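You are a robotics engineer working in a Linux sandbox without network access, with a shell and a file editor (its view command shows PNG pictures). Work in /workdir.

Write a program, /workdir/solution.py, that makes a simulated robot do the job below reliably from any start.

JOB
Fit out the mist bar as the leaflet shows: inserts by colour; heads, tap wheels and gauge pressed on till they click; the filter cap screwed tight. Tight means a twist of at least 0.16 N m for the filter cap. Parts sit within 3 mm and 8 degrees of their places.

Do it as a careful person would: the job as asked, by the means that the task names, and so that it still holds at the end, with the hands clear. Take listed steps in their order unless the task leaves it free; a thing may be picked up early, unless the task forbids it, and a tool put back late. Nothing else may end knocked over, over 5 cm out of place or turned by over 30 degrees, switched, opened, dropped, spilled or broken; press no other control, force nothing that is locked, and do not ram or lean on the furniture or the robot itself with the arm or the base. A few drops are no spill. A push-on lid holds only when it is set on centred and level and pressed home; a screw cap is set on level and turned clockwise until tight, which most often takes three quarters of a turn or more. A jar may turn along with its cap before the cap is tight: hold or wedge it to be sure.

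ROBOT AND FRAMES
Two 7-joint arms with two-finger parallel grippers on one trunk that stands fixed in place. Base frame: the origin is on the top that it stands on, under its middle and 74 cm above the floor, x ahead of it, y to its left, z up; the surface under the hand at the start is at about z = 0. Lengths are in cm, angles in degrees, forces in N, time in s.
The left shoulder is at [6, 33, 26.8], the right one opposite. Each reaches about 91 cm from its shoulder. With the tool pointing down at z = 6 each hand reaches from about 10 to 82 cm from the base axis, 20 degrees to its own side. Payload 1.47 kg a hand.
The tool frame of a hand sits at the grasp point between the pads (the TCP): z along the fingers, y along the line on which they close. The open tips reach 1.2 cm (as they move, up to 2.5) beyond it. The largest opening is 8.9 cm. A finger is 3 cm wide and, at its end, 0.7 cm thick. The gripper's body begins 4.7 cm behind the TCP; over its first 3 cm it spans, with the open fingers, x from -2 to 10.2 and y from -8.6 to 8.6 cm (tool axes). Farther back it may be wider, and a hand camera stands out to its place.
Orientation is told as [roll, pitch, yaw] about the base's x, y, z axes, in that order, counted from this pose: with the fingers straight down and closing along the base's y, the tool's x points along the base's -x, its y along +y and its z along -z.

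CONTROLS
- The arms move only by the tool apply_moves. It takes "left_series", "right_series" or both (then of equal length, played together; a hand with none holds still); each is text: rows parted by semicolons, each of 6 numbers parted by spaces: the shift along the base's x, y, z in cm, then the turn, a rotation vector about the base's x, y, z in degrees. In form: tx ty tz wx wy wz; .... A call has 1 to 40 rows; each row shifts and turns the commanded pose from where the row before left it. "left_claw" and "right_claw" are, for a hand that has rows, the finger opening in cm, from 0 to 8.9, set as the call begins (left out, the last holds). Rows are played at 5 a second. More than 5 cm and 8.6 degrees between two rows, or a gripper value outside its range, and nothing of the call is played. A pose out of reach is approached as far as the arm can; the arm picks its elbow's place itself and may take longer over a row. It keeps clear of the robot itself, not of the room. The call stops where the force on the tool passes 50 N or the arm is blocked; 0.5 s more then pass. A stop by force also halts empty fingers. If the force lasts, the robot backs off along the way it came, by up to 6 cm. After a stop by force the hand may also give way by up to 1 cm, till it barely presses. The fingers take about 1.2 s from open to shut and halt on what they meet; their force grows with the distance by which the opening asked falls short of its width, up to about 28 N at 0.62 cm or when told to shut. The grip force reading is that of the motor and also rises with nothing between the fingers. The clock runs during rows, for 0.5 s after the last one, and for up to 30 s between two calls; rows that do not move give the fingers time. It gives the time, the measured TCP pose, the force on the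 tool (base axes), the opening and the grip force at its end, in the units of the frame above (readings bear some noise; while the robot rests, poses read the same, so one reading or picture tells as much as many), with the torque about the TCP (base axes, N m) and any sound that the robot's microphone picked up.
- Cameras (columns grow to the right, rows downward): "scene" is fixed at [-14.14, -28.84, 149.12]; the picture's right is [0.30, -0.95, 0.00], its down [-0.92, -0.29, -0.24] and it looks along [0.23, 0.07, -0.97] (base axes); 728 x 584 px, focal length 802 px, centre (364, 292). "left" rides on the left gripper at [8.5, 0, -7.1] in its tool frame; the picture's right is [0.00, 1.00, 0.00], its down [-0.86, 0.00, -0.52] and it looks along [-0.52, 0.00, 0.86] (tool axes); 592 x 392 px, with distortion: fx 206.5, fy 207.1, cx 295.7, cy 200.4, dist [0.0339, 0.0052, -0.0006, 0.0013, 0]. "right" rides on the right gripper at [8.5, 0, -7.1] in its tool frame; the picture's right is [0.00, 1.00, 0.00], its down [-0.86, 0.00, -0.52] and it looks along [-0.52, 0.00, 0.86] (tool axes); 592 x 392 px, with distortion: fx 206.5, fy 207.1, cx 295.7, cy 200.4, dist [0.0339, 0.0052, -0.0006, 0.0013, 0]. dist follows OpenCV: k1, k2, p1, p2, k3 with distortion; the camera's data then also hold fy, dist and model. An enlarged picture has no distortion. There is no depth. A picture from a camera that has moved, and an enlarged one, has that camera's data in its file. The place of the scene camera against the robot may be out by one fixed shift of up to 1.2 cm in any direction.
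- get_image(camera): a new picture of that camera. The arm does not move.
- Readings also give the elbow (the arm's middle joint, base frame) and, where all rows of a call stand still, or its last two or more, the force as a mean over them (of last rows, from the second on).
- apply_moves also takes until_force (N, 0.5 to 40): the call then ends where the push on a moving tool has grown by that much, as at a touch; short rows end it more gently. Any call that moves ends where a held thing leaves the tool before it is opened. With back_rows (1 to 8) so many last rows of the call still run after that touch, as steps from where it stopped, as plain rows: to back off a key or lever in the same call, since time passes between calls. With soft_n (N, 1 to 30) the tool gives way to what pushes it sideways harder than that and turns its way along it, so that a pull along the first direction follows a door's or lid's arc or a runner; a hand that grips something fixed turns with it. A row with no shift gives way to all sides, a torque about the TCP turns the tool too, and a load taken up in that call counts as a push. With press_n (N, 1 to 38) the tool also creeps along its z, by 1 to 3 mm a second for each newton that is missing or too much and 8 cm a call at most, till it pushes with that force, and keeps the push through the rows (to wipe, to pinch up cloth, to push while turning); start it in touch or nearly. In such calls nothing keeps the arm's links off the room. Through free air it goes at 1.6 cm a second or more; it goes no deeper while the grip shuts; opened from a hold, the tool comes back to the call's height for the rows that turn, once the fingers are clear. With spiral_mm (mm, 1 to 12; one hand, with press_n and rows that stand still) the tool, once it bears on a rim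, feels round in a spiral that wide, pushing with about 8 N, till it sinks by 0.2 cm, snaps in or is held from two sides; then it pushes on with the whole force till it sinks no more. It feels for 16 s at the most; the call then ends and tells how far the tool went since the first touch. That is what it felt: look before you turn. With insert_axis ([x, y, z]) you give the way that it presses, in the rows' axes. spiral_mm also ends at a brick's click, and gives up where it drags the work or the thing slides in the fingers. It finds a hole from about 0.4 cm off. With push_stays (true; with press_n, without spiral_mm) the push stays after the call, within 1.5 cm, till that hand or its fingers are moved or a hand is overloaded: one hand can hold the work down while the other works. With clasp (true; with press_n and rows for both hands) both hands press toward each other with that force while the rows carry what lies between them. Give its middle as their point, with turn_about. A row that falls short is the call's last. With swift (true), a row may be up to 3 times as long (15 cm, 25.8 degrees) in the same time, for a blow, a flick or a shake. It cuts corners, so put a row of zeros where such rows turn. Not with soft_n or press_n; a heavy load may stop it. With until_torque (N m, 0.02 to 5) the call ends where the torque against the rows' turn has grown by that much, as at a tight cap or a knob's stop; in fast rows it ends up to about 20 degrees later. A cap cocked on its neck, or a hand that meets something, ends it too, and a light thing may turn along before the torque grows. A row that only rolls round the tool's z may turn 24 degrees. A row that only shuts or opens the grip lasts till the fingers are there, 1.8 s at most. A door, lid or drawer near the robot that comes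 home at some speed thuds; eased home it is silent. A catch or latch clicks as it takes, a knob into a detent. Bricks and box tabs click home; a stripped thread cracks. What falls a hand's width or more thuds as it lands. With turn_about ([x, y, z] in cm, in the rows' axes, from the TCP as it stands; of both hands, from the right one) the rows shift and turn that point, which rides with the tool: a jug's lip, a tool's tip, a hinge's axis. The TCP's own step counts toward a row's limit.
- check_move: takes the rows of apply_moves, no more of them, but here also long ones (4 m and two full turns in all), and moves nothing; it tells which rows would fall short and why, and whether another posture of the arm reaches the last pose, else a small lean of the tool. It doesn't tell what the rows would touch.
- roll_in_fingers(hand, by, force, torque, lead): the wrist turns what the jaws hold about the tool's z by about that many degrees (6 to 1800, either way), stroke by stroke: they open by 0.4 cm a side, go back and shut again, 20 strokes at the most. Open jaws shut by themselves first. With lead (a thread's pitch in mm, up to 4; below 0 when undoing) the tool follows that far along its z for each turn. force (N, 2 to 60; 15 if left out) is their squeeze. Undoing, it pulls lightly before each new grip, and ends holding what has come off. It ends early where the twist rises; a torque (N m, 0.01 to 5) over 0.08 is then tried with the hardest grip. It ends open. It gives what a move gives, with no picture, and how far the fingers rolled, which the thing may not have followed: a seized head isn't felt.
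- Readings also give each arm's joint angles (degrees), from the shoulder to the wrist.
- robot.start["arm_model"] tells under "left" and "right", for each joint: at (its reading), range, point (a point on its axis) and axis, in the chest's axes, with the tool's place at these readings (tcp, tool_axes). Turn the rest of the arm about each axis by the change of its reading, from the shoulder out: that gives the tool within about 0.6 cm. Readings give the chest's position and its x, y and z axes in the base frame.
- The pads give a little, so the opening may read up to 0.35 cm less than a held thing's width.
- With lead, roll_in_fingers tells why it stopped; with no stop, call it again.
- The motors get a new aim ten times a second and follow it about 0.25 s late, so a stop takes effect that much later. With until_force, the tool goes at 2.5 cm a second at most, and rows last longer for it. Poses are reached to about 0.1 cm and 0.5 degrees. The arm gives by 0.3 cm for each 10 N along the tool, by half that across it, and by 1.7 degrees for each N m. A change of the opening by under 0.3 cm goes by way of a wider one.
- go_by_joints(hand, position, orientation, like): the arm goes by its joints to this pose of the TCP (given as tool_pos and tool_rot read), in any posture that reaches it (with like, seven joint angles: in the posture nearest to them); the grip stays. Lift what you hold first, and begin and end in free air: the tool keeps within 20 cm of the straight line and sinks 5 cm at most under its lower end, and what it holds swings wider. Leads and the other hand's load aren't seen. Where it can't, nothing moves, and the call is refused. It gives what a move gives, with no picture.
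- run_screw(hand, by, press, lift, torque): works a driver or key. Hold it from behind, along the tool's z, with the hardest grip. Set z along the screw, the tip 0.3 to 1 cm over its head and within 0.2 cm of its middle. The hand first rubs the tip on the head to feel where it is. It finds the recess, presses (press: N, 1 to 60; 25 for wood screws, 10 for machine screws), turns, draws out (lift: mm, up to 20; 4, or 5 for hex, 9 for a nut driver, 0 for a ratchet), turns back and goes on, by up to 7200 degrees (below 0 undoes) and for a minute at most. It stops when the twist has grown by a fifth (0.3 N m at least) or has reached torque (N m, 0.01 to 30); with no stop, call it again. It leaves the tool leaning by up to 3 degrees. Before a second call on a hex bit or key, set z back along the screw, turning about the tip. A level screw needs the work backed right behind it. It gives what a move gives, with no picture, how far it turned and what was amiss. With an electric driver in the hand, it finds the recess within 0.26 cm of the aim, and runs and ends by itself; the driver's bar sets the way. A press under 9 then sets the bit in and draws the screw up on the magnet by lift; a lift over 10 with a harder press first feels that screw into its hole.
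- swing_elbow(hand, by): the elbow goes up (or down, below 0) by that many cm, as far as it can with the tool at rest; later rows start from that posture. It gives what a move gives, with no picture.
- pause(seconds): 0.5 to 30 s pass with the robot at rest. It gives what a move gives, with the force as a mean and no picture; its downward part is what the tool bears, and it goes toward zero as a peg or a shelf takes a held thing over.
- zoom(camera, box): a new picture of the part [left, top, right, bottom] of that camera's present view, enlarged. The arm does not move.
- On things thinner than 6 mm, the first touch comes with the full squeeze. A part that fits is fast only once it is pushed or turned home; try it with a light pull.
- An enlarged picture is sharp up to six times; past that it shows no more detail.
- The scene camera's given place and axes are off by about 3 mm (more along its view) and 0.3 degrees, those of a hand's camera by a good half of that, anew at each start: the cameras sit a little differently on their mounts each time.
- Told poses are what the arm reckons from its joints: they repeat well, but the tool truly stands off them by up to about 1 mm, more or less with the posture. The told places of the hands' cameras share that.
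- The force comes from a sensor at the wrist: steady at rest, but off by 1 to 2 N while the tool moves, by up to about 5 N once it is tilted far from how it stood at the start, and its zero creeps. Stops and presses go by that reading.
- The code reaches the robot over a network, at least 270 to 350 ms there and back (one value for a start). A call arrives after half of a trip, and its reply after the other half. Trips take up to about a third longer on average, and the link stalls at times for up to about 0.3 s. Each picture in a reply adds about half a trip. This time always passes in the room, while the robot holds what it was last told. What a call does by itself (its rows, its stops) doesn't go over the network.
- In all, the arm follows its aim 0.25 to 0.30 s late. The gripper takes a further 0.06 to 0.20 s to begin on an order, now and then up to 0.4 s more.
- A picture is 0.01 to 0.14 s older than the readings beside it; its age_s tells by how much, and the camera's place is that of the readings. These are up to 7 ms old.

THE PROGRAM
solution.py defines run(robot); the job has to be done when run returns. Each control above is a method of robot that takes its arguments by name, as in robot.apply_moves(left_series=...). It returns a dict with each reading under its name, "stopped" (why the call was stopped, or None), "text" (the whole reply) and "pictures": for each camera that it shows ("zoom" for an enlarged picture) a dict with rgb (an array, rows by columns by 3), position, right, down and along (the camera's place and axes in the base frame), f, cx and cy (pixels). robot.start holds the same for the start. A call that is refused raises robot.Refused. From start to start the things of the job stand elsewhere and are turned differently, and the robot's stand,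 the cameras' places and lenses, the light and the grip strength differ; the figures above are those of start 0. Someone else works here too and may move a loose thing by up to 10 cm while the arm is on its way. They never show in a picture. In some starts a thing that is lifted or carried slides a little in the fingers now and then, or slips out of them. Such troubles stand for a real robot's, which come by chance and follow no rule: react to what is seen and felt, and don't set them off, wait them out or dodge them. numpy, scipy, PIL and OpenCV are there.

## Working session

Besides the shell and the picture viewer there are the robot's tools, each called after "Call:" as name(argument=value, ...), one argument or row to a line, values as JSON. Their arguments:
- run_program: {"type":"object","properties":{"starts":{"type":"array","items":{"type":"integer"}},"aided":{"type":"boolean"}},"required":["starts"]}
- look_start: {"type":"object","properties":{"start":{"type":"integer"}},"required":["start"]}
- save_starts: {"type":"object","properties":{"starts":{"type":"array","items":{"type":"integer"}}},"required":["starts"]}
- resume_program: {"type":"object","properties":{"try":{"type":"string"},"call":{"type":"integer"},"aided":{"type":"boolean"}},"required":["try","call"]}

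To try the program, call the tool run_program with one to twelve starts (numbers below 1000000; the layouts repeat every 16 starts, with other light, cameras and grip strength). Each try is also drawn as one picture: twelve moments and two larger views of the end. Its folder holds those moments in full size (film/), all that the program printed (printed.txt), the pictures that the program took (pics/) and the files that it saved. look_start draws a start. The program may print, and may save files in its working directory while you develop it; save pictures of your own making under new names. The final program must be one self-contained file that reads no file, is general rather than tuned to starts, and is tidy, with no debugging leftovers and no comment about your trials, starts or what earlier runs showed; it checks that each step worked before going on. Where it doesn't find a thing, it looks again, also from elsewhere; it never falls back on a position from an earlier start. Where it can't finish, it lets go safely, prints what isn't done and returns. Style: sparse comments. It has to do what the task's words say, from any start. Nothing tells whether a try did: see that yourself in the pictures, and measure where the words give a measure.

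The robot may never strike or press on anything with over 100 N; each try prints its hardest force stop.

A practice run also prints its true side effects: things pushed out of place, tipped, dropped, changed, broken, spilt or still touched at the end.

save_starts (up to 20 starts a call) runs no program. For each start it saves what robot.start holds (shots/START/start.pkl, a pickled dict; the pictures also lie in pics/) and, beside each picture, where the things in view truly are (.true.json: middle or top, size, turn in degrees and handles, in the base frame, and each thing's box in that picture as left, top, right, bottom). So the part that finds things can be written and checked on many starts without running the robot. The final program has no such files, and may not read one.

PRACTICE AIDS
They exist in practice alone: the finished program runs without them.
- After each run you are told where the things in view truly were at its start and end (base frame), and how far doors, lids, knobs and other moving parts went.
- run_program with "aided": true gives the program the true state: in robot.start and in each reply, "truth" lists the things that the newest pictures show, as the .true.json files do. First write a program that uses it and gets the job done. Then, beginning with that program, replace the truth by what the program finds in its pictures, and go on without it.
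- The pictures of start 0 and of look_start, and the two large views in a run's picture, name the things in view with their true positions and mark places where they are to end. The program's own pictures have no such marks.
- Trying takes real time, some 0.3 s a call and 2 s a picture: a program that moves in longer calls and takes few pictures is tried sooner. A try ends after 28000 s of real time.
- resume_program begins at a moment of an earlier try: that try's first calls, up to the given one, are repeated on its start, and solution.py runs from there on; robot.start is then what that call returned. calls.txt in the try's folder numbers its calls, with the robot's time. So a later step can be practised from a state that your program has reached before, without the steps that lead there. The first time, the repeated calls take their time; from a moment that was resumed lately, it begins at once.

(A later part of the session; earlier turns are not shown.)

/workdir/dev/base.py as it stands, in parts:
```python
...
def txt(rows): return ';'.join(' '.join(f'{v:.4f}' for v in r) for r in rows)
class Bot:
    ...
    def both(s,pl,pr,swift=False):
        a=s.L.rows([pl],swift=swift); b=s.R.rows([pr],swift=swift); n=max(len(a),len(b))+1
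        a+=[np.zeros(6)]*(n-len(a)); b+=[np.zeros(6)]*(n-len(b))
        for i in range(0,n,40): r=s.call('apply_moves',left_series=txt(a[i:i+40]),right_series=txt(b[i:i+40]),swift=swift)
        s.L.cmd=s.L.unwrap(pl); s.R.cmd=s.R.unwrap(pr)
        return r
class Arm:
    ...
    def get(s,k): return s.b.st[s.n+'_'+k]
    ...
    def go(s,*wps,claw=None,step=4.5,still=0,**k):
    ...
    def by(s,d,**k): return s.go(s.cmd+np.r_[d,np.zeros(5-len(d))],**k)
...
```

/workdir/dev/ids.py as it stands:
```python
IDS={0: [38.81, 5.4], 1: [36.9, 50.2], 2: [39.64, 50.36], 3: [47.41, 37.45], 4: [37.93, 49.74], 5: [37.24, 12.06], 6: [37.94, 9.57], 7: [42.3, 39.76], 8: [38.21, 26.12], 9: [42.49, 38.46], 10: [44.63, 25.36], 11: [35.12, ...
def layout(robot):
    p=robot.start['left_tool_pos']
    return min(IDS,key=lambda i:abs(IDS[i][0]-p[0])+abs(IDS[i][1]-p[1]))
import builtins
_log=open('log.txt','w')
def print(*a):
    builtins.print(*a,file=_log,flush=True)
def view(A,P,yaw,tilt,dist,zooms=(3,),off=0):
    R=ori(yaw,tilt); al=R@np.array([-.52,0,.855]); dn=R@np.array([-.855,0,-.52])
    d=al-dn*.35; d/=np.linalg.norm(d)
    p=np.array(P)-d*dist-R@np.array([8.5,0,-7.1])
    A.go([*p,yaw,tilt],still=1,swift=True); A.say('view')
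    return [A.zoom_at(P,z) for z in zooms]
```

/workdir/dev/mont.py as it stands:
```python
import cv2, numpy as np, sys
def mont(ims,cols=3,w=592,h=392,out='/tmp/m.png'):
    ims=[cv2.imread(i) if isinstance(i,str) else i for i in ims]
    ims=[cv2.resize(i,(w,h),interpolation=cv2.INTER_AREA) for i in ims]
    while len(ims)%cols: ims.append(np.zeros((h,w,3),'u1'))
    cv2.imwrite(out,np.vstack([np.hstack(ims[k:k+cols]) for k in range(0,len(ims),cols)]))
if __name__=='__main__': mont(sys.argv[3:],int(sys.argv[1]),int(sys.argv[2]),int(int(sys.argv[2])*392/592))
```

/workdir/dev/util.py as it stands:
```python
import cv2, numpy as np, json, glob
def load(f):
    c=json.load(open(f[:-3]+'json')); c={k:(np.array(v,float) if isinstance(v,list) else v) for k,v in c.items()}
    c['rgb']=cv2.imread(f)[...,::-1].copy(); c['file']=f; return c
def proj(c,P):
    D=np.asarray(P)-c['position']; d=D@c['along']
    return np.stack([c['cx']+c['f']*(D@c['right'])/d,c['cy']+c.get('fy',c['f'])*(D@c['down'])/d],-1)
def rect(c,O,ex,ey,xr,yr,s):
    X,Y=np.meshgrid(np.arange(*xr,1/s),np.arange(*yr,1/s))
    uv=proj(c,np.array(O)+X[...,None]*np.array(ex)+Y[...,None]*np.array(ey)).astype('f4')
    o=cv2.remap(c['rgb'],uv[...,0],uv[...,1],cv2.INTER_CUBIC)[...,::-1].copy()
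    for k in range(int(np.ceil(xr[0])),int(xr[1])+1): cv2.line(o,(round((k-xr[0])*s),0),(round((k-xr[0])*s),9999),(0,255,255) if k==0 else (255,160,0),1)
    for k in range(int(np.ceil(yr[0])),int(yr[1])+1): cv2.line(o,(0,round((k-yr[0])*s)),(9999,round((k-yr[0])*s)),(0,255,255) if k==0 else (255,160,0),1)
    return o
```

```bash
cd /workdir; cat > dev/truth.py <<'E'
import json,glob,numpy as np,sys
def truth(k):
    out=[]
    for f in sorted(glob.glob(f'/workdir/shots/{k}/pics/*.true.json'))+sorted(glob.glob(f'/workdir/runs/*_start{k}/pics/000*.true.json')):
        for t in json.load(open(f))['things']:
            if not any(t['name']==o['name'] and np.linalg.norm(np.subtract(t['centre'],o['centre']))<1 for o in out): out.append(t)
    return out
if __name__=='__main__':
    for k in map(int,sys.argv[1:]):
        print(k,'; '.join(f"{t['name'].replace('flow insert','').replace('tap ','').replace('mist ','').replace('filter ','')} {t['centre']} "+(f"y{t['yaw']} t{t['tilt']}" if t['tilt'] or 'bar' in t['name'] else '') for t in sorted(truth(k),key=lambda t:t['name'])))
E
python3 dev/truth.py 2 9 10; cd dev; python3 dims.py; tail -5 ../runs/007_start2/printed.txt; cat ../runs/007_start2/log.txt | head -3
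```

```text
2 blue  [29.3, -18.8, 2.4] ; blue  [24.1, -30.5, 2.4] ; cap [28.6, 14.7, 1.6] ; screen [17.6, 34.9, 2.1] ; bar [42.8, 8.2, 2.8] y-91.0 t0; head [46.4, -20.5, 3.6] ; head [36.6, -28.7, 3.6] ; head [21.6, 2.2, 2.7] ; head [33.1, -12.6, 3.6] ; pressure gauge [30.7, 6.6, 1.4] ; red  [33.1, -21.5, 2.4] ; wheel [22.4, 26.6, 0.9] ; wheel [37.1, 47.6, 1.8] ; wheel [36.5, 40.1, 1.8] ; wheel [29.5, 57.7, 0.9] ; wheel [17.2, 46.3, 0.9] 
9 blue  [36.6, -27.5, 2.4] ; blue  [22.8, -38.3, 2.4] ; screen [34.2, 34.7, 3.0] ; bar [41.4, 0.8, 2.8] y-95.0 t0; head [26.3, -13.1, 2.7] ; head [18.2, -5.4, 2.7] ; head [35.7, -21.4, 3.6] ; head [24.4, -24.7, 3.6] ; red  [8.3, -22.1, 1.5] ; red  [27.4, -31.6, 2.4] ; wheel [31.3, 48.5, 0.9] ; wheel [28.4, -4.4, 0.9] ; wheel [39.1, 33.8, 1.8] ; wheel [40.4, 28.5, 1.8] ; wheel [20.7, 17.7, 0.9] ; yellow  [22.9, -29.9, 2.4] 
10 blue  [26.9, -27.6, 2.4] ; blue  [23.8, -49.5, 1.5] ; screen [5.2, 19.0, 2.1] ; bar [36.4, -3.9, 2.8] y-89.0 t0; head [19.9, -5.6, 2.7] ; head [48.7, -45.9, 2.7] ; head [52.6, -34.6, 2.7] ; head [21.2, -31.6, 3.6] ; head [17.2, -19.2, 2.7] ; red  [24.8, -40.6, 2.4] ; red  [26.5, -36.5, 2.4] ; wheel [26.9, 10.8, 0.9] ; wheel [19.0, 4.3, 0.9] ; wheel [38.3, 36.4, 1.8] ; wheel [46.8, 23.5, 0.9] ; yellow  [26.3, -21.4, 1.5] 
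{'x': 44.204, 'y': 2.892, 'phi': -0.644, 'pitch': 4.408, 'zt': 3.013, 'rd': 1.74, 'zs': 4.466, 'rs': 0.995, 'rb': 0.642, 'sx': -4.403, 'sz': 4.057, 'sr': 0.266, 'gx': -2.099, 'gy': 13.823, 'gz': 4.151, 'gr': 0.401, 'fx': -2.099, 'fy': 19.232, 'fz': 5.586, 'fo': 1.838, 'fi': 1.507, 'fb': 1.241, 'cx': -0.044, 'cy': 0.205, 'cz': 0.13, 'rx': -0.341, 'ry': -0.023, 'rz': 0.085} [[ 0.01 -0.02  0.01  0.02 -0.01  0.    0.03 -0.02 -0.01]
 [ 0.   -0.01  0.    0.01 -0.01  0.   -0.01  0.01 -0.01]
 [-0.01 -0.02  0.03 -0.   -0.01  0.01 -0.01 -0.02  0.02]] 0.3983360675720683
view 5.4 [42.87, 11.27, 18.38] [-0.2, 14.9, -90.1] F [0.2, 0.2, -0.4] M [-0.02, 0.03, 0.01] gap 8.89 0.0 q [-13, 2, 50, 122, -15, 67, 134] []
view 7.4 [42.81, 19.01, 20.22] [0.3, -12.3, -90.1] F [0.4, -0.3, 0.0] M [0.04, 0.05, 0.0] gap 8.89 0.1 q [-16, -18, 29, 138, 25, 57, 89] []
view 11.8 [43.42, 19.14, 20.25] [0.2, -10.1, 4.9] F [0.1, -0.1, 0.3] M [0.01, 0.03, 0.01] gap 8.89 0.1 q [10, -18, 12, 142, -1, 47, -153] []
```

```bash
cd /workdir/dev; cat > e5.py <<'E'
BAR=np.array([44.2,2.89,0]); PHI=-.64
def bar(X,Y): return BAR+Rot.from_euler('z',PHI,degrees=True).apply([X,Y,0])
def short(A,tag):
    r=A.b.st;h=A.n
    ex=[l[:300] for l in r['text'].split('\n') if l and not l.startswith(('left_','right_','left j','right j','chest','clock'))]
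    print(tag,r[h+'_tool_pos'],'F',r[h+'_ft_force'],'M',r[h+'_moment'],'g',r[h+'_finger_gap'],r[h+'_grasp_force'],ex or '',{k:v for k,v in r.items() if 'sound' in k} or '')
def tr(A,P,name,zoom=4):
    R=A.rot; c=A.pos+R@np.array([8.5,0,-7.1]); d=R.T@(np.array(P)-c); z=d@[-.52,0,.855]
    u=295.7+206.5*d[1]/z; v=200.4+207*(d@[-.855,0,-.52])/z
    w,hh=296/zoom,196/zoom; u=np.clip(u,w,592-w); v=np.clip(v,hh,392-hh)
    r=A.b.r.zoom(camera=A.n,box=[u-w,v-hh,u+w,v+hh])
    T=r.get('truth') or []
    if isinstance(T,dict): T=T.get('things',[])
    T=[t for t in T if name in t['name'] and np.linalg.norm(np.subtract(t['centre'],P))<4]
    print('  truth',[(t['centre'],t['tilt'],t['yaw']) for t in T])
def pick(A,P,tip,w,yaw,name):
    A.go([*A.cmd[:2],14,*A.cmd[3:]],swift=True)
    A.go([P[0],P[1],14,yaw,0],swift=True,claw=w+1.6)
    A.go([P[0],P[1],tip+2.5,yaw,0],still=1)
    A.go(claw=0,still=3); short(A,'grip '+name)
    A.go([P[0],P[1],12,yaw,0],still=1); tr(A,A.pos-[0,0,2.5],name)
def place(A,P,z0,w,yaw,name,fmax=30,step=.1,n=30):
    A.go([P[0],P[1],12,yaw,0],swift=True)
    A.go([P[0],P[1],z0,yaw,0],still=2); short(A,'above'); tr(A,A.pos-[0,0,3],name,3)
    for i in range(n):
        r=A.by([0,0,-step],still=2); short(A,f' cmd {A.cmd[2]:.2f}')
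        if abs(r[A.n+'_ft_force'][2])>fmax: break
    tr(A,A.pos-[0,0,3],name,3)
    A.by([0,0,.8],still=2); short(A,'relax')
    A.go(claw=w+.8,still=3)
    p=A.pos; A.go([P[0],P[1],12,yaw,0],still=1); tr(A,p-[0,0,3],name)
def run(robot):
    b=Bot(robot); L,R=b.L,b.R
    b.both([30,30,25,90,0],[30,-40,30,-90,0],swift=True)
    y=90+PHI
    for P,k,off in (([22.4,26.6,0],2,0),([17.2,46.3,0],1,.15),([29.5,57.7,0],0,.3)):
        pick(L,P,.5,2.4,y,'wheel'); place(L,bar(-4.4,4.4*k+off),7.3,2.4,y,'wheel',step=.15)
    pick(L,[30.7,6.6,0],1.3,3.6,y,'gauge'); place(L,bar(-2.1,13.82),8.2,3.6,y,'gauge',step=.15)
    b.both([30,30,25,90,0],[30,-40,30,-90,0],swift=True)
    y=-90+PHI
    for P,k,off in (([29.3,-18.8,0],-1,0),([33.1,-21.5,0],-2,.15)):
        pick(R,P,.9+2.2,1.2,y,'insert'); place(R,bar(0,4.4*k+off),4.5+2.2+2.5+.3,1.2,y,'insert',fmax=12,step=.2)
    for P,k,off in (([33.1,-12.6,0],-1,0),([36.6,-28.7,0],-2,.2)):
        pick(R,P,.9+1.8,2.8,y,'head'); place(R,bar(0,4.4*k+off),6.5+1.8+2.5,2.8,y,'head',step=.2)
E
cat base.py ids.py e5.py > ../solution.py
```

```text
(no output)
```

Call:
run_program(
  starts=[2],
  aided=true,
)

```text
start 2: the program ran to its end; ended at 430 s after 291 calls; force stops 0; side effects: none; picture: runs/008_start2/film.png
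truly, at the start (base frame, cm): mist bar middle [42.8, 8.2, 2.8], turned -91.0 degrees; blue flow insert middle [29.3, -18.8, 2.4], turned 160.0 degrees; blue flow insert middle [24.1, -30.5, 2.4], turned 66.0 degrees; red flow insert middle [33.1, -21.5, 2.4], turned -90.0 degrees; filter screen middle [17.6, 34.9, 2.1], turned -133.0 degrees; mist head middle [46.4, -20.5, 3.6], turned 152.0 degrees; tap wheel middle [22.4, 26.6, 0.9], turned 35.0 degrees; mist head middle [36.6, -28.7, 3.6], turned 32.0 degrees; tap wheel middle [37.1, 47.6, 1.8], turned -78.0 degrees; tap wheel middle [36.5, 40.1, 1.8], turned -158.0 degrees; mist head middle [21.6, 2.2, 2.7], turned -135.0 degrees; tap wheel middle [29.5, 57.7, 0.9], turned 163.0 degrees; mist head middle [33.1, -12.6, 3.6], turned 159.0 degrees; tap wheel middle [17.2, 46.3, 0.9], turned -117.0 degrees; filter cap middle [28.6, 14.7, 1.6], turned 55.0 degrees; pressure gauge middle [30.7, 6.6, 1.4], turned 30.0 degrees
truly, at the end (base frame, cm): mist bar middle [42.8, 8.2, 2.8], turned -91.0 degrees; yellow flow insert middle [17.5, -8.2, 1.5], turned 18.0 degrees; blue flow insert middle [24.1, -30.5, 2.4], turned 66.0 degrees; filter screen middle [17.6, 34.9, 2.1], turned -133.0 degrees; mist head middle [46.4, -20.5, 3.6], turned 152.0 degrees; tap wheel middle [39.9, 11.8, 3.9], turned 38.0 degrees; mist head middle [44.1, -5.8, 5.7], turned 33.0 degrees; tap wheel middle [37.1, 47.6, 1.8], turned -78.0 degrees; mist head middle [18.6, -28.6, 2.7], turned -87.0 degrees; tap wheel middle [36.5, 40.1, 1.8], turned -158.0 degrees; mist head middle [21.6, 2.2, 2.7], turned -135.0 degrees; tap wheel middle [39.8, 3.1, 3.9], turned 165.0 degrees; mist head middle [44.2, -1.4, 5.7], turned 159.0 degrees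; tap wheel middle [39.9, 7.4, 3.9], turned -117.0 degrees; filter cap middle [28.6, 14.7, 1.6], turned 55.0 degrees; pressure gauge middle [42.3, 16.8, 4.4], turned 32.0 degrees
```

```bash
cd /workdir; cut -c1-210 runs/008_start2/log.txt | sed 's/ M \[[^]]*\]//' | awk 'BEGIN{p=""} {print}' | head -150
```

```text
grip wheel [22.44, 26.64, 2.95] F [0.0, 0.0, 0.1] g 2.41 21.7  
  truth [([22.4, 26.5, 9.8], 0, 35.0)]
above [40.02, 11.77, 7.31] F [-0.1, 0.0, -0.1] g 2.41 21.9  
  truth [([39.9, 11.7, 5.2], 0, 35.0)]
 cmd 7.15 [39.97, 11.76, 7.08] F [0.3, 0.5, -0.1] g 2.41 22.3  
 cmd 7.00 [39.98, 11.79, 6.99] F [0.3, 0.3, 0.2] g 2.41 21.5  
 cmd 6.85 [39.97, 11.78, 6.86] F [-0.3, -0.1, 0.3] g 2.41 22.0  
 cmd 6.70 [39.96, 11.77, 6.76] F [-0.2, 1.1, 2.4] g 2.41 22.0  
 cmd 6.55 [39.97, 11.78, 6.73] F [-1.6, 3.7, 4.8] g 2.41 22.1  
 cmd 6.40 [39.99, 11.81, 6.34] F [-0.4, 2.8, 0.7] g 2.41 21.8  
 cmd 6.25 [40.0, 11.83, 6.22] F [-0.3, 3.2, 0.9] g 2.41 22.0  
 cmd 6.10 [39.99, 11.82, 6.1] F [-0.7, 3.6, 1.9] g 2.41 22.1  
 cmd 5.95 [39.96, 11.86, 6.01] F [-1.5, 5.8, 4.4] g 2.41 22.2 ['heard: snap'] 
 cmd 5.80 [39.96, 11.86, 6.01] F [-2.6, 5.1, 6.1] g 2.38 22.1  
 cmd 5.65 [39.96, 11.86, 6.0] F [-3.3, 6.9, 10.4] g 2.38 22.1  
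 cmd 5.50 [39.96, 11.85, 6.0] F [-3.6, 7.3, 12.9] g 2.38 22.1  
 cmd 5.35 [39.98, 11.81, 5.93] F [-4.1, 7.2, 15.6] g 2.38 21.9  
 cmd 5.20 [39.99, 11.77, 5.84] F [-4.1, 7.1, 15.3] g 2.38 21.9  
 cmd 5.05 [39.97, 11.75, 5.72] F [-3.4, 5.9, 16.4] g 2.38 22.3  
 cmd 4.90 [39.95, 11.7, 5.59] F [-3.4, 5.3, 16.8] g 2.38 21.8  
 cmd 4.75 [39.95, 11.69, 5.57] F [-3.8, 7.0, 19.0] g 2.38 21.7  
 cmd 4.60 [39.95, 11.69, 5.57] F [-5.3, 8.9, 23.8] g 2.38 22.0  
 cmd 4.45 [39.95, 11.69, 5.57] F [-6.1, 9.4, 26.3] g 2.38 21.7  
 cmd 4.30 [39.95, 11.69, 5.57] F [-7.3, 11.1, 30.6] g 2.38 21.0  
  truth [([39.9, 11.8, 3.9], 0, 37.0)]
relax [39.95, 11.69, 5.57] F [-2.8, 4.7, 12.6] g 2.38 21.9  
  truth [([39.9, 11.8, 3.9], 0, 38.0)]
grip wheel [17.35, 46.31, 3.72] F [0.1, 0.1, 0.1] g 2.41 21.8  
  truth [([17.3, 46.3, 9.8], 0, -117.0)]
above [39.9, 7.5, 8.01] F [0.0, 0.1, 0.0] g 2.41 22.3  
  truth [([39.9, 7.5, 5.1], 0, -117.0)]
 cmd 7.15 [39.93, 7.52, 7.87] F [-0.1, 0.0, -0.1] g 2.41 22.3  
 cmd 7.00 [39.97, 7.5, 7.75] F [0.1, -0.1, 0.1] g 2.41 21.7  
 cmd 6.85 [39.94, 7.48, 7.51] F [-0.4, -0.2, 0.0] g 2.41 22.3  
 cmd 6.70 [39.95, 7.45, 7.47] F [-0.1, -1.1, 1.6] g 2.41 22.5  
 cmd 6.55 [39.91, 7.44, 7.27] F [-0.1, -0.9, -0.3] g 2.41 22.4  
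 cmd 6.40 [39.97, 7.44, 7.15] F [-1.9, -1.5, 0.1] g 2.41 21.6  
 cmd 6.25 [39.97, 7.43, 6.95] F [-0.7, -1.1, -0.1] g 2.41 21.7  
 cmd 6.10 [39.97, 7.42, 6.86] F [-0.5, -0.4, 1.3] g 2.41 21.9  
 cmd 5.95 [39.92, 7.38, 6.77] F [-0.5, -2.6, 2.3] g 2.41 21.5 ['heard: snap'] 
 cmd 5.80 [39.93, 7.38, 6.77] F [-3.0, 0.3, 6.7] g 2.41 21.7  
 cmd 5.65 [39.93, 7.38, 6.77] F [-3.8, 0.1, 11.1] g 2.41 22.1  
 cmd 5.50 [39.93, 7.38, 6.77] F [-4.5, 1.3, 13.7] g 2.41 22.2  
 cmd 5.35 [39.94, 7.37, 6.77] F [-6.1, 3.4, 19.0] g 2.41 21.8  
 cmd 5.20 [39.94, 7.37, 6.76] F [-6.7, 4.1, 22.0] g 2.41 21.8  
 cmd 5.05 [39.92, 7.39, 6.65] F [-7.2, 5.1, 24.2] g 2.41 22.0  
 cmd 4.90 [39.92, 7.39, 6.65] F [-8.0, 6.6, 27.5] g 2.41 21.8  
 cmd 4.75 [39.92, 7.38, 6.64] F [-9.5, 8.1, 32.2] g 2.41 22.3  
  truth [([39.9, 7.4, 3.9], 0, -117.0)]
relax [39.92, 7.39, 6.63] F [-3.9, 0.4, 10.6] g 2.41 22.1  
  truth [([39.9, 7.4, 3.9], 0, -117.0)]
grip wheel [29.64, 57.73, 3.7] F [0.0, -0.2, 0.5] g 2.38 22.2  
  truth [([29.5, 57.6, 9.9], 0, 164.0)]
above [39.94, 3.21, 7.95] F [-0.4, -0.1, -0.4] g 2.38 21.9  
  truth [([39.9, 3.2, 5.1], 0, 164.0)]
 cmd 7.15 [39.91, 3.21, 7.85] F [0.2, 0.0, -0.5] g 2.38 22.0  
 cmd 7.00 [39.92, 3.21, 7.74] F [0.1, 0.1, 0.1] g 2.38 21.6  
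 cmd 6.85 [39.94, 3.16, 7.57] F [-0.9, -1.2, 0.9] g 2.38 22.2  
 cmd 6.70 [39.93, 3.18, 7.57] F [-0.1, -2.5, 2.3] g 2.38 22.6  
 cmd 6.55 [39.9, 3.11, 7.47] F [-0.5, -2.1, 4.4] g 2.38 22.2  
 cmd 6.40 [39.87, 3.08, 7.22] F [-0.6, -4.0, 1.3] g 2.38 22.7  
 cmd 6.25 [39.87, 3.09, 7.13] F [0.1, -5.1, 1.3] g 2.38 21.8  
 cmd 6.10 [39.88, 3.08, 6.84] F [-0.3, -4.5, 1.1] g 2.38 21.6  
 cmd 5.95 [39.88, 3.09, 6.79] F [0.2, -6.3, 2.3] g 2.38 22.3 ['heard: snap'] 
 cmd 5.80 [39.87, 3.04, 6.72] F [-0.8, -4.9, 3.8] g 2.38 22.3  
 cmd 5.65 [39.87, 3.04, 6.72] F [-1.7, -3.6, 6.4] g 2.38 22.0  
 cmd 5.50 [39.87, 3.03, 6.72] F [-3.0, -1.8, 11.3] g 2.38 21.8  
 cmd 5.35 [39.88, 3.02, 6.72] F [-3.4, -0.7, 13.8] g 2.38 22.0  
 cmd 5.20 [39.88, 3.01, 6.72] F [-4.3, 1.5, 18.9] g 2.38 22.5  
 cmd 5.05 [39.88, 3.01, 6.71] F [-4.9, 1.8, 20.6] g 2.38 22.5  
 cmd 4.90 [39.88, 3.0, 6.71] F [-6.3, 4.4, 26.4] g 2.38 21.4  
 cmd 4.75 [39.87, 2.97, 6.64] F [-6.7, 5.1, 28.0] g 2.38 21.9  
 cmd 4.60 [39.87, 2.95, 6.14] F [-4.2, 0.3, 17.8] g 2.38 22.2  
 cmd 4.45 [39.89, 2.94, 6.07] F [-3.6, 0.0, 19.8] g 2.38 21.6  
 cmd 4.30 [39.88, 2.95, 5.89] F [-3.7, -0.4, 18.4] g 2.38 22.1  
 cmd 4.15 [39.88, 2.95, 5.86] F [-4.3, 0.8, 21.7] g 2.38 21.9  
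 cmd 4.00 [39.88, 2.93, 5.71] F [-4.6, 0.8, 21.7] g 2.38 21.8  
 cmd 3.85 [39.88, 2.92, 5.69] F [-5.2, 1.8, 24.4] g 2.38 21.9  
 cmd 3.70 [39.87, 2.91, 5.55] F [-5.4, 1.7, 24.5] g 2.38 21.8  
 cmd 3.55 [39.87, 2.91, 5.55] F [-8.1, 4.0, 31.1] g 2.38 22.3  
  truth [([39.8, 3.0, 3.9], 0, 165.0)]
relax [39.87, 2.91, 5.55] F [-1.6, -4.0, 9.9] g 2.38 21.6  
  truth [([39.8, 3.1, 3.9], 0, 165.0)]
grip gauge [30.8, 6.63, 4.5] F [-0.3, 0.0, 0.3] g 3.56 21.4  
  truth [([30.8, 6.7, 9.5], 0, 30.0)]
above [42.38, 16.71, 8.88] F [-0.1, 0.3, -0.5] g 3.56 22.1  
  truth [([42.3, 16.7, 5.7], 0, 30.0)]
 cmd 8.05 [42.38, 16.72, 8.78] F [-0.1, 0.4, -0.5] g 3.56 21.5  
 cmd 7.90 [42.38, 16.71, 8.64] F [-0.4, 0.1, -0.4] g 3.56 21.9  
 cmd 7.75 [42.36, 16.73, 8.4] F [-0.2, 0.2, 0.0] g 3.56 22.1  
 cmd 7.60 [42.36, 16.73, 8.4] F [-1.0, 1.0, 2.6] g 3.56 22.5  
 cmd 7.45 [42.36, 16.73, 8.38] F [-1.6, 1.7, 5.2] g 3.56 22.4  
 cmd 7.30 [42.33, 16.75, 7.99] F [-0.2, 0.1, -0.2] g 3.56 22.0  
 cmd 7.15 [42.34, 16.74, 7.85] F [-0.1, 0.3, -0.3] g 3.56 21.7  
 cmd 7.00 [42.35, 16.77, 7.71] F [0.2, 0.0, -0.3] g 3.56 21.7  
 cmd 6.85 [42.35, 16.74, 7.61] F [-1.0, 0.5, 2.7] g 3.56 21.7  
 cmd 6.70 [42.32, 16.81, 7.54] F [-2.2, 2.7, 4.7] g 3.56 21.9 ['heard: snap'] 
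 cmd 6.55 [42.32, 16.8, 7.54] F [-3.7, 4.5, 9.7] g 3.56 21.9  
 cmd 6.40 [42.32, 16.8, 7.54] F [-4.4, 5.2, 12.5] g 3.56 21.5  
 cmd 6.25 [42.33, 16.79, 7.54] F [-6.6, 6.6, 17.6] g 3.56 21.7  
 cmd 6.10 [42.33, 16.78, 7.52] F [-6.8, 7.2, 20.2] g 3.56 22.0  
 cmd 5.95 [42.35, 16.75, 7.37] F [-6.9, 5.4, 20.5] g 3.56 22.5  
 cmd 5.80 [42.34, 16.73, 7.21] F [-6.8, 5.1, 20.8] g 3.56 21.4  
 cmd 5.65 [42.35, 16.68, 7.12] F [-6.8, 5.1, 20.7] g 3.56 21.8  
 cmd 5.50 [42.35, 16.64, 6.95] F [-6.6, 5.1, 19.8] g 3.53 21.8  
 cmd 5.35 [42.33, 16.65, 6.82] F [-8.0, 4.0, 20.7] g 3.53 22.4  
 cmd 5.20 [42.32, 16.61, 6.65] F [-7.1, 3.5, 19.3] g 3.53 21.5  
 cmd 5.05 [42.34, 16.6, 6.5] F [-7.6, 3.7, 21.0] g 3.53 21.7  
 cmd 4.90 [42.33, 16.56, 6.38] F [-7.7, 3.3, 20.7] g 3.53 21.8  
 cmd 4.75 [42.33, 16.58, 6.3] F [-7.3, 1.9, 21.0] g 3.53 21.8  
 cmd 4.60 [42.33, 16.55, 6.11] F [-7.6, 1.4, 21.1] g 3.53 21.9  
 cmd 4.45 [42.32, 16.53, 5.96] F [-7.4, 1.4, 20.6] g 3.53 22.0  
 cmd 4.30 [42.34, 16.52, 5.83] F [-7.3, 1.9, 21.0] g 3.53 21.8  
 cmd 4.15 [42.34, 16.52, 5.65] F [-7.3, 1.8, 20.8] g 3.53 22.2  
 cmd 4.00 [42.3, 16.5, 5.51] F [-7.5, 2.7, 21.2] g 3.53 21.7  
 cmd 3.85 [42.3, 16.5, 5.51] F [-8.4, 3.1, 23.4] g 3.53 21.5  
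 cmd 3.70 [42.3, 16.5, 5.51] F [-9.6, 5.0, 28.7] g 3.53 21.8  
  truth [([42.3, 16.8, 4.4], 0, 32.0)]
relax [42.3, 16.5, 5.51] F [-2.9, -1.6, 7.3] g 3.53 22.7  
  truth [([42.3, 16.8, 4.4], 0, 32.0)]
grip insert [29.26, -18.78, 5.64] F [-0.5, 0.8, 0.6] g 1.19 22.2  
  truth [([29.3, -18.8, 8.9], 2, 160.0)]
above [44.2, -1.46, 9.51] F [-0.3, 0.5, 0.7] g 1.19 21.8  
  truth [([44.2, -1.5, 6.3], 2, 160.0)]
 cmd 9.30 [44.21, -1.49, 9.3] F [-0.3, 0.5, 0.7] g 1.19 22.6  
 cmd 9.10 [44.22, -1.47, 9.1] F [-0.4, 0.7, 0.5] g 1.19 21.7  
 cmd 8.90 [44.16, -1.46, 8.95] F [-0.7, 0.9, 0.6] g 1.19 21.9  
 cmd 8.70 [44.19, -1.45, 8.71] F [-0.4, 0.6, 0.6] g 1.19 22.4  
 cmd 8.50 [44.19, -1.48, 8.61] F [-0.3, 0.5, 0.4] g 1.19 22.5  
 cmd 8.30 [44.19, -1.44, 8.39] F [-0.3, 0.5, 0.3] g 1.19 22.3  
 cmd 8.10 [44.19, -1.46, 8.19] F [-0.4, 0.7, 0.2] g 1.19 21.7  
 cmd 7.90 [44.18, -1.46, 7.98] F [-0.5, 0.5, 0.5] g 1.19 21.5  
 cmd 7.70 [44.18, -1.45, 7.8] F [-0.4, 0.3, 0.6] g 1.19 21.8  
 cmd 7.50 [44.22, -1.44, 7.73] F [-1.1, 0.0, 3.0] g 1.19 21.2  
 cmd 7.30 [44.25, -1.41, 7.71] F [-2.1, -0.8, 6.5] g 1.19 21.5  
 cmd 7.10 [44.26, -1.41, 7.7] F [-2.7, -0.6, 9.5] g 1.19 22.2  
 cmd 6.90 [44.26, -1.39, 7.69] F [-3.9, -3.1, 14.0] g 1.19 22.2  
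  truth [([44.2, -1.4, 4.5], 1, 160.0)]
relax [44.21, -1.47, 7.77] F [-0.4, 1.1, 0.7] g 1.19 22.4  
  truth [([44.2, -1.5, 4.5], 0, 160.0)]
grip insert [33.1, -21.48, 5.68] F [-0.8, 0.2, 0.4] g 1.19 22.0  
  truth [([33.1, -21.5, 8.8], 1, -90.0)]
above [44.13, -5.77, 9.57] F [-0.7, 0.3, 0.4] g 1.19 21.9  
  truth [([44.1, -5.7, 6.3], 1, -90.0)]
 cmd 9.30 [44.11, -5.72, 9.35] F [-0.4, 0.4, 0.3] g 1.19 22.6  
 cmd 9.10 [44.14, -5.73, 9.16] F [-0.6, 0.5, 0.3] g 1.19 21.8  
 cmd 8.90 [44.1, -5.75, 8.94] F [-0.5, 0.0, 0.5] g 1.19 22.2  
 cmd 8.70 [44.1, -5.74, 8.73] F [-0.8, 0.3, 0.2] g 1.19 21.7  
 cmd 8.50 [44.09, -5.75, 8.52] F [-0.5, 0.5, 0.5] g 1.19 22.0  
 cmd 8.30 [44.11, -5.75, 8.34] F [-0.5, 0.7, 0.5] g 1.19 21.8  
```

```bash
cd /workdir; cut -c1-210 runs/008_start2/log.txt | sed 's/ M \[[^]]*\]//' | tail -n +151 | awk '!/F \[[-0-9.]+, [-0-9.]+, -?0\.[0-9]\] g/ || !/cmd/' | sed 's/ g [0-9.]* [0-9.]*//'; ls runs/008_start2/pics/*zoom.png | wc -l
```

```text
 cmd 7.70 [44.13, -5.75, 7.77] F [-0.5, 0.8, 1.9]  
 cmd 7.50 [44.14, -5.74, 7.76] F [-1.7, -0.3, 5.4]  
 cmd 7.30 [44.16, -5.74, 7.75] F [-3.3, -1.3, 9.4]  
 cmd 7.10 [44.19, -5.74, 7.75] F [-5.2, -2.9, 13.9]  
  truth [([44.2, -5.8, 4.5], 0, -90.0)]
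relax [44.11, -5.73, 7.92] F [0.9, -1.2, -0.2]  
  truth [([44.1, -5.8, 4.5], 0, -90.0)]
grip head [33.1, -12.58, 5.28] F [-0.7, 0.8, 0.4]  
  truth [([33.1, -12.6, 10.4], 0, 159.0)]
above [44.12, -1.47, 10.76] F [-0.6, 0.7, -0.1]  
  truth [([44.1, -1.5, 9.2], 0, 159.0)]
 cmd 8.40 [44.19, -1.4, 8.46] F [-0.9, 1.0, 1.8]  
 cmd 8.20 [44.19, -1.42, 8.4] F [-1.4, 1.9, 3.3]  
 cmd 8.00 [44.16, -1.41, 8.31] F [-0.5, 0.6, 4.5]  
 cmd 7.80 [44.18, -1.42, 8.03] F [-0.5, 0.7, 4.2]  
 cmd 7.60 [44.19, -1.4, 7.93] F [-3.3, 0.1, 7.3]  
 cmd 7.40 [44.18, -1.38, 7.88] F [-2.6, -1.2, 9.6]  
 cmd 7.20 [44.19, -1.39, 7.83] F [-3.6, -0.4, 11.4]  
 cmd 7.00 [44.21, -1.4, 7.52] F [-2.7, 0.2, 9.5] ['heard: snap'] 
 cmd 6.80 [44.2, -1.39, 7.37] F [-3.0, -0.3, 11.0]  
 cmd 6.60 [44.2, -1.39, 7.36] F [-4.6, -1.3, 14.7]  
 cmd 6.40 [44.2, -1.39, 7.32] F [-6.1, -2.4, 17.6]  
 cmd 6.20 [44.2, -1.37, 7.13] F [-6.3, -2.6, 18.1]  
 cmd 6.00 [44.22, -1.33, 6.98] F [-6.7, -3.0, 18.3]  
 cmd 5.80 [44.2, -1.28, 6.85] F [-6.7, -3.1, 19.3]  
 cmd 5.60 [44.2, -1.25, 6.66] F [-7.7, -2.0, 20.4]  
 cmd 5.40 [44.2, -1.22, 6.45] F [-8.1, -1.9, 20.4]  
 cmd 5.20 [44.22, -1.21, 6.14] F [-6.9, -0.9, 18.5]  
 cmd 5.00 [44.22, -1.2, 6.13] F [-8.3, -2.2, 21.3]  
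 cmd 4.80 [44.21, -1.18, 5.83] F [-7.7, -0.1, 19.2]  
  truth [([44.2, -1.4, 5.7], 0, 159.0)]
relax [44.2, -1.19, 5.84] F [0.3, 6.2, 2.4]  
  truth [([44.2, -1.4, 5.7], 0, 159.0)]
grip head [36.61, -28.68, 5.23] F [-0.7, 0.8, 0.4]  
  truth [([36.6, -28.7, 10.5], 0, 32.0)]
above [44.12, -5.7, 10.89] F [-1.0, 0.8, 0.6]  
  truth [([44.1, -5.7, 9.2], 0, 32.0)]
 cmd 8.40 [44.17, -5.74, 8.46] F [0.2, -0.6, 1.4]  
 cmd 8.20 [44.14, -5.72, 8.36] F [-0.2, -1.9, 3.2]  
 cmd 8.00 [44.16, -5.74, 8.17] F [-0.5, -1.3, 3.4]  
 cmd 7.80 [44.15, -5.73, 8.01] F [-0.9, -2.7, 3.5]  
 cmd 7.60 [44.16, -5.73, 7.94] F [-1.6, -3.0, 5.7]  
 cmd 7.40 [44.18, -5.72, 7.83] F [-3.2, -3.9, 9.3]  
 cmd 7.20 [44.18, -5.69, 7.72] F [-4.6, -3.8, 11.6]  
 cmd 7.00 [44.17, -5.7, 7.51] F [-2.6, -2.8, 9.3]  
 cmd 6.80 [44.17, -5.69, 7.38] F [-4.0, -3.5, 10.6] ['heard: snap'] 
 cmd 6.60 [44.18, -5.69, 7.38] F [-6.3, -5.3, 15.9]  
 cmd 6.40 [44.18, -5.7, 7.37] F [-5.9, -5.5, 18.7]  
 cmd 6.20 [44.19, -5.69, 7.06] F [-5.5, -4.6, 16.9]  
 cmd 6.00 [44.17, -5.61, 6.86] F [-5.5, -4.1, 16.8]  
 cmd 5.80 [44.17, -5.57, 6.69] F [-6.2, -2.9, 17.1]  
 cmd 5.60 [44.19, -5.54, 6.53] F [-6.3, -3.0, 17.0]  
 cmd 5.40 [44.18, -5.51, 6.38] F [-6.1, -3.0, 17.0]  
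 cmd 5.20 [44.18, -5.47, 6.12] F [-6.4, -1.8, 16.9]  
 cmd 5.00 [44.17, -5.43, 5.93] F [-6.6, -1.8, 17.2]  
 cmd 4.80 [44.16, -5.4, 5.69] F [-6.6, -1.5, 17.4]  
  truth [([44.1, -5.8, 5.7], 0, 33.0)]
relax [44.14, -5.42, 5.69] F [3.1, 5.5, -2.2]  
  truth [([44.1, -5.8, 5.7], 0, 33.0)]
32
```

View /workdir/runs/008_start2/film.png

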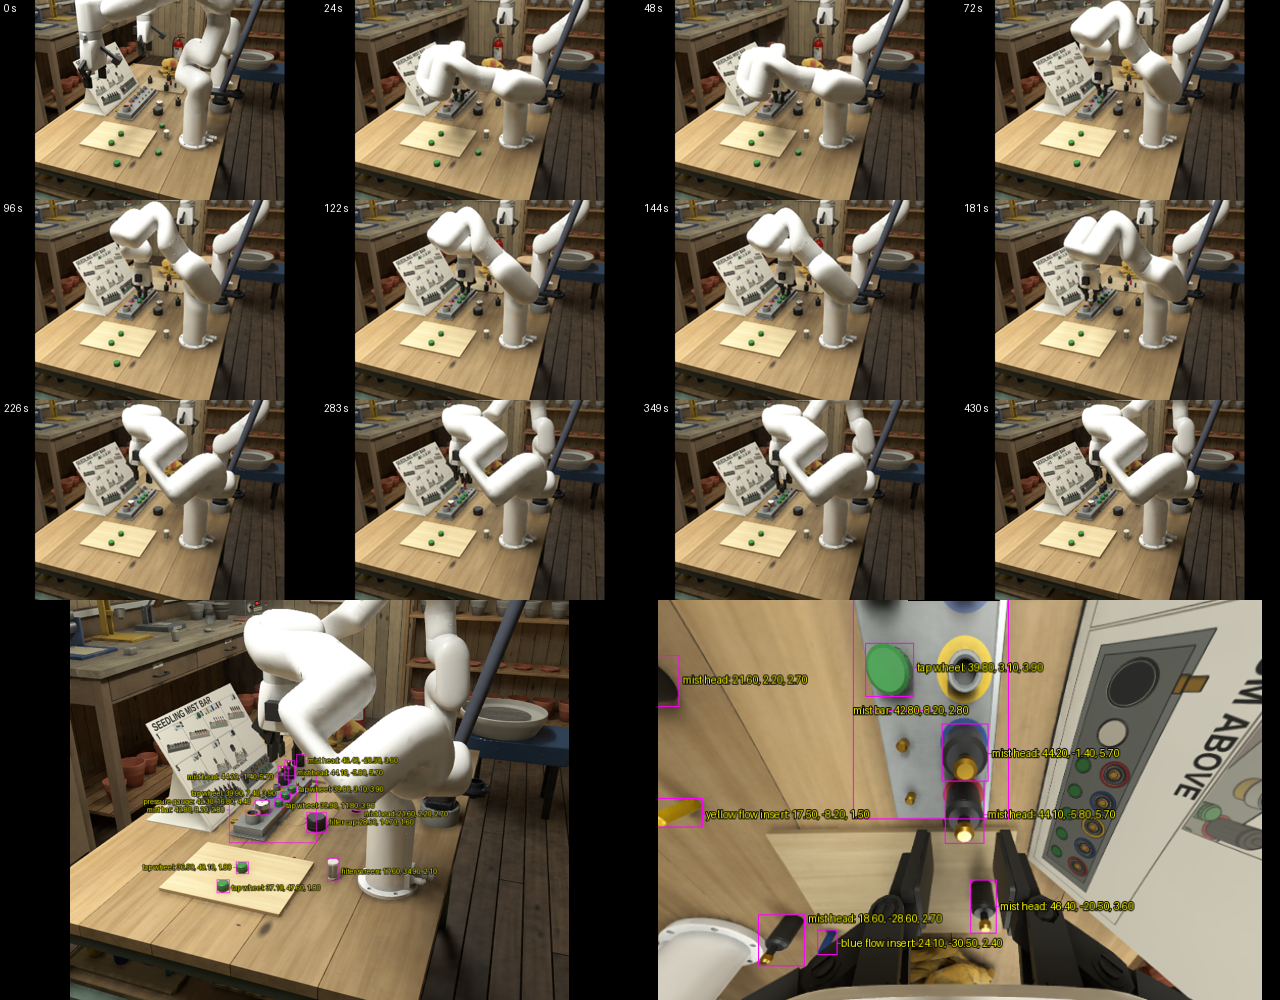

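```bash
cd /workdir/dev; python3 - <<'E'
s=open('e5.py').read()
s=s[:s.index('def run(robot):')]
s+='''
def sync(A): A.cmd[:3]=A.pos
def run(robot):
    b=Bot(robot); L,R=b.L,b.R
    b.both([30,30,25,90,0],[30,-40,30,-90,0],swift=True)
    y=90+PHI
    pick(L,[30.7,6.6,0],1.3,3.6,y,'gauge'); P=bar(-2.1,13.82)
    L.go([P[0],P[1],12,y,0],swift=True); L.go([P[0],P[1],8.4,y,0],still=1)
    L.by([0,0,-2],until_force=12,step=.25); short(L,'until12'); print(b.st['clock'])
    L.go(still=3); short(L,'rest')
    L.go(claw=4.4,still=3); short(L,'open'); L.by([0,0,3],still=1); short(L,'up'); print(L.cmd); sync(L)
    pick(L,[17.6,34.9,0],3.2,2.4,y,'screen'); place(L,bar(-2.1,19.23),5.6+3.2+2.5+.3,2.4,y,'screen',fmax=6,step=.3)
    sync(L)
    y=-30
    pick(L,[28.6,14.7,0],1.7,4.94,y,'cap'); P=bar(-2.1,19.23)
    L.go([P[0],P[1],14,y,0],swift=True); L.go([P[0],P[1],14,y+330,0],swift=True);  L.go([P[0],P[1],11.6,y+330,0],still=1); short(L,'above');tr(L,L.pos-[0,0,3],'cap',2)
    L.by([0,0,-4],until_force=4,step=.25); short(L,'touch'); tr(L,L.pos-[0,0,3],'cap',2)
    for i in range(10):
        r=robot.apply_moves(left_series=txt([[0,0,0,0,0,-10]]*3+[[0]*6]*2),press_n=5,until_torque=.25); b.st=r; short(L,f"turn {r['left_tool_rot']} {r['stopped']}")
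        if r['stopped']: break
    tr(L,L.pos-[0,0,3],'cap',2)
    for i in range(3):
        r=robot.roll_in_fingers(hand='left',by=360,force=30,torque=.25,lead=3); b.st=r; short(L,f"roll {r['left_tool_rot']} {r['clock']}")
        tr(L,L.pos-[0,0,3],'cap',2)
        if 'twist' in r['text'] or 'tight' in r['text']: break
    print(b.st['text'])
'''
open('e6.py','w').write(s)
E
cat base.py ids.py e6.py > ../solution.py
```

```text
(no output)
```

Call:
run_program(
  starts=[2],
  aided=true,
)

```text
start 2: the program ran to its end; ended at 221 s after 86 calls; force stops 0; side effects: none; picture: runs/009_start2/film.png
truly, at the start (base frame, cm): mist bar middle [42.8, 8.2, 2.8], turned -91.0 degrees; blue flow insert middle [29.3, -18.8, 2.4], turned 160.0 degrees; blue flow insert middle [24.1, -30.5, 2.4], turned 66.0 degrees; red flow insert middle [33.1, -21.5, 2.4], turned -90.0 degrees; filter screen middle [17.6, 34.9, 2.1], turned -133.0 degrees; mist head middle [46.4, -20.5, 3.6], turned 152.0 degrees; tap wheel middle [22.4, 26.6, 0.9], turned 35.0 degrees; mist head middle [36.6, -28.7, 3.6], turned 32.0 degrees; tap wheel middle [37.1, 47.6, 1.8], turned -78.0 degrees; tap wheel middle [36.5, 40.1, 1.8], turned -158.0 degrees; mist head middle [21.6, 2.2, 2.7], turned -135.0 degrees; tap wheel middle [29.5, 57.7, 0.9], turned 163.0 degrees; mist head middle [33.1, -12.6, 3.6], turned 159.0 degrees; tap wheel middle [17.2, 46.3, 0.9], turned -117.0 degrees; filter cap middle [28.6, 14.7, 1.6], turned 55.0 degrees; pressure gauge middle [30.7, 6.6, 1.4], turned 30.0 degrees
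truly, at the end (base frame, cm): mist bar middle [42.8, 8.2, 2.8], turned -91.0 degrees; red flow insert middle [7.3, -11.4, 1.5], turned 128.0 degrees; blue flow insert middle [29.3, -18.8, 2.4], turned 160.0 degrees; blue flow insert middle [24.1, -30.5, 2.4], turned 66.0 degrees; red flow insert middle [33.1, -21.5, 2.4], turned -90.0 degrees; filter screen middle [17.6, 34.9, 2.1], turned -133.0 degrees; mist head middle [46.4, -20.5, 3.6], turned 152.0 degrees; tap wheel middle [22.4, 26.6, 0.9], turned 35.0 degrees; mist head middle [36.6, -28.7, 3.6], turned 32.0 degrees; tap wheel middle [37.1, 47.6, 1.8], turned -78.0 degrees; mist head middle [18.6, -28.6, 2.7], turned -87.0 degrees; tap wheel middle [36.5, 40.1, 1.8], turned -158.0 degrees; mist head middle [21.6, 2.2, 2.7], turned -135.0 degrees; tap wheel middle [29.5, 57.7, 0.9], turned 163.0 degrees; mist head middle [33.1, -12.6, 3.6], turned 159.0 degrees; tap wheel middle [17.2, 46.3, 0.9], turned -117.0 degrees
```

```bash
cd /workdir; cut -c1-520 runs/009_start2/log.txt | awk '!/F \[[-0-9.]+, [-0-9.]+, -?0\.[0-9]\] M/ || !/cmd/' | grep -v "^left_\|^right_\|^chest"
```

```text
grip gauge [30.77, 6.63, 3.76] F [-0.1, 0.2, 0.4] M [-0.04, 0.03, 0.0] g 3.56 22.3  
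  truth [([30.7, 6.6, 9.5], 0, 30.0)]
until12 [42.3, 16.81, 6.81] F [-0.7, 2.2, 1.4] M [0.1, 0.01, -0.01] g 3.56 21.6 ['heard: snap', "stopped in row 8 (left hand): the force on the tool changed by as much as was asked; the commanded pose now lies on the row's line, as far along as the tool got"] 
21.3
rest [42.3, 16.81, 6.81] F [-0.9, 2.5, 1.3] M [0.08, 0.01, -0.05] g 3.56 21.8  
open [42.35, 16.74, 6.79] F [0.2, 0.0, -0.1] M [0.0, 0.04, 0.01] g 4.36 0.0  
up [42.35, 16.71, 9.79] F [0.0, 0.0, 0.3] M [-0.01, 0.0, 0.0] g 4.36 0.1  
[42.3  16.81  9.81 89.36  0.  ]
grip screen [20.13, 34.43, 12.02] F [-0.1, -0.1, -0.3] M [0.02, -0.01, 0.0] g 0.0 18.1  
  truth []
above [44.8, 21.67, 17.86] F [0.3, 0.0, 0.2] M [0.0, 0.04, -0.01] g 0.0 18.0  
  truth []
  truth []
relax [44.82, 21.68, 9.7] F [0.1, -0.2, 0.0] M [0.02, 0.01, 0.01] g 0.0 17.6  
  truth []
grip cap [28.57, 14.65, 4.2] F [0.0, -0.1, 0.3] M [0.0, 0.02, 0.01] g 4.9 21.8  
  truth [([28.5, 14.7, 9.5], 0, 55.0)]
above [42.35, 22.03, 11.56] F [-0.2, -0.1, -0.3] M [0.01, -0.03, 0.0] g 4.82 20.8  
  truth [([42.3, 22.0, 9.0], 0, 21.0)]
touch [42.41, 22.05, 9.48] F [-0.3, -0.2, 0.4] M [0.04, -0.01, 0.0] g 4.82 20.4 ["stopped in row 11 (left hand): the force on the tool changed by as much as was asked; the commanded pose now lies on the row's line, as far along as the tool got"] 
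  truth [([42.3, 22.1, 6.9], 3, 21.0)]
turn [0.2, 0.0, -89.8] None [42.36, 22.14, 9.35] F [-1.1, 4.4, 5.0] M [0.04, 0.03, 0.01] g 4.79 20.7  
turn [0.2, 0.0, -120.4] None [42.35, 22.14, 9.34] F [-3.0, 2.7, 5.7] M [0.04, 0.05, 0.03] g 4.79 20.2  
turn [0.2, 0.0, -150.1] None [42.35, 22.15, 9.32] F [-2.1, 2.5, 3.3] M [0.03, 0.04, 0.02] g 4.79 20.4  
turn [0.2, 0.0, 179.9] None [42.35, 22.16, 9.31] F [-3.0, 3.5, 5.9] M [0.03, 0.06, 0.03] g 4.79 20.9  
turn [0.2, -0.1, 150.0] None [42.36, 22.18, 9.29] F [-3.1, 3.4, 5.9] M [-0.01, 0.04, 0.02] g 4.79 20.6  
turn [0.1, -0.1, 120.1] None [42.37, 22.18, 9.28] F [-1.5, 3.4, 5.0] M [0.05, -0.02, 0.03] g 4.79 20.7  
turn [0.1, -0.2, 89.8] None [42.38, 22.18, 9.26] F [-0.8, 4.2, 5.2] M [0.03, 0.05, 0.04] g 4.79 20.7  
turn [0.2, -0.3, 60.1] None [42.38, 22.17, 9.25] F [-0.9, 3.8, 5.1] M [0.04, 0.05, 0.04] g 4.79 21.6  
turn [0.2, -0.4, 30.2] None [42.38, 22.15, 9.25] F [-0.8, 4.0, 5.1] M [-0.01, 0.04, 0.03] g 4.79 20.8  
turn [0.1, -0.2, 0.0] None [42.39, 22.15, 9.23] F [-0.8, 4.4, 4.9] M [0.02, 0.01, 0.04] g 4.79 21.1  
  truth [([42.3, 22.2, 6.6], 0, 80.0)]
roll [-0.5, 0.1, 179.6] 170.6 [42.37, 22.14, 9.02] F [-0.2, -0.1, 0.1] M [0.0, -0.02, 0.0] g 7.24 0.2 ['fingers rolled: 360.0', 'strokes: 4'] 
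  truth [([42.3, 22.2, 6.4], 0, 79.0)]
roll [-0.5, 0.2, -180.0] 203.6 [42.36, 22.14, 8.84] F [-0.1, 0.3, -0.1] M [-0.07, 0.0, 0.0] g 7.13 0.0 ['fingers rolled: 360.0', 'strokes: 4'] 
  truth [([42.3, 22.2, 6.2], 0, 79.0)]
roll [-0.6, -0.4, 97.6] 220.1 [42.38, 22.09, 8.82] F [-0.2, -0.1, 0.1] M [-0.01, -0.02, 0.0] g 7.2 0.1 ['fingers rolled: 62.0', 'strokes: 3', 'stopped: the twist at the wrist rose to the torque asked for'] 
  truth [([42.3, 22.2, 6.2], 0, 8.0)]
clock: 220.1
fingers rolled: 62.0
strokes: 3
stopped: the twist at the wrist rose to the torque asked for
```

```bash
cd /workdir; python3 dev/mont.py 3 560 runs/006_start0/pics/017_left.png runs/006_start4/pics/017_left.png runs/006_start6/pics/017_left.png runs/006_start8/pics/021_right.png runs/006_start12/pics/021_right.png runs/006_start14/pics/021_right.png  runs/006_start12/pics/010_left.png runs/006_start14/pics/013_right.png runs/006_start6/pics/013_right.png 2>&1 | tail -1; ls runs/006_start4/pics | head -30 | tr '\n' ' '
```

```text
000_left.json 000_left.png 000_right.json 000_right.png 000_scene.json 000_scene.png 002_left.json 002_left.png 003_zoom.json 003_zoom.png 004_zoom.json 004_zoom.png 005_right.json 005_right.png 006_zoom.json 006_zoom.png 008_zoom.json 008_zoom.png 010_left.json 010_left.png 011_zoom.json 011_zoom.png 012_zoom.json 012_zoom.png 013_right.json 013_right.png 015_zoom.json 015_zoom.png 016_zoom.json 016_zoom.png 
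```

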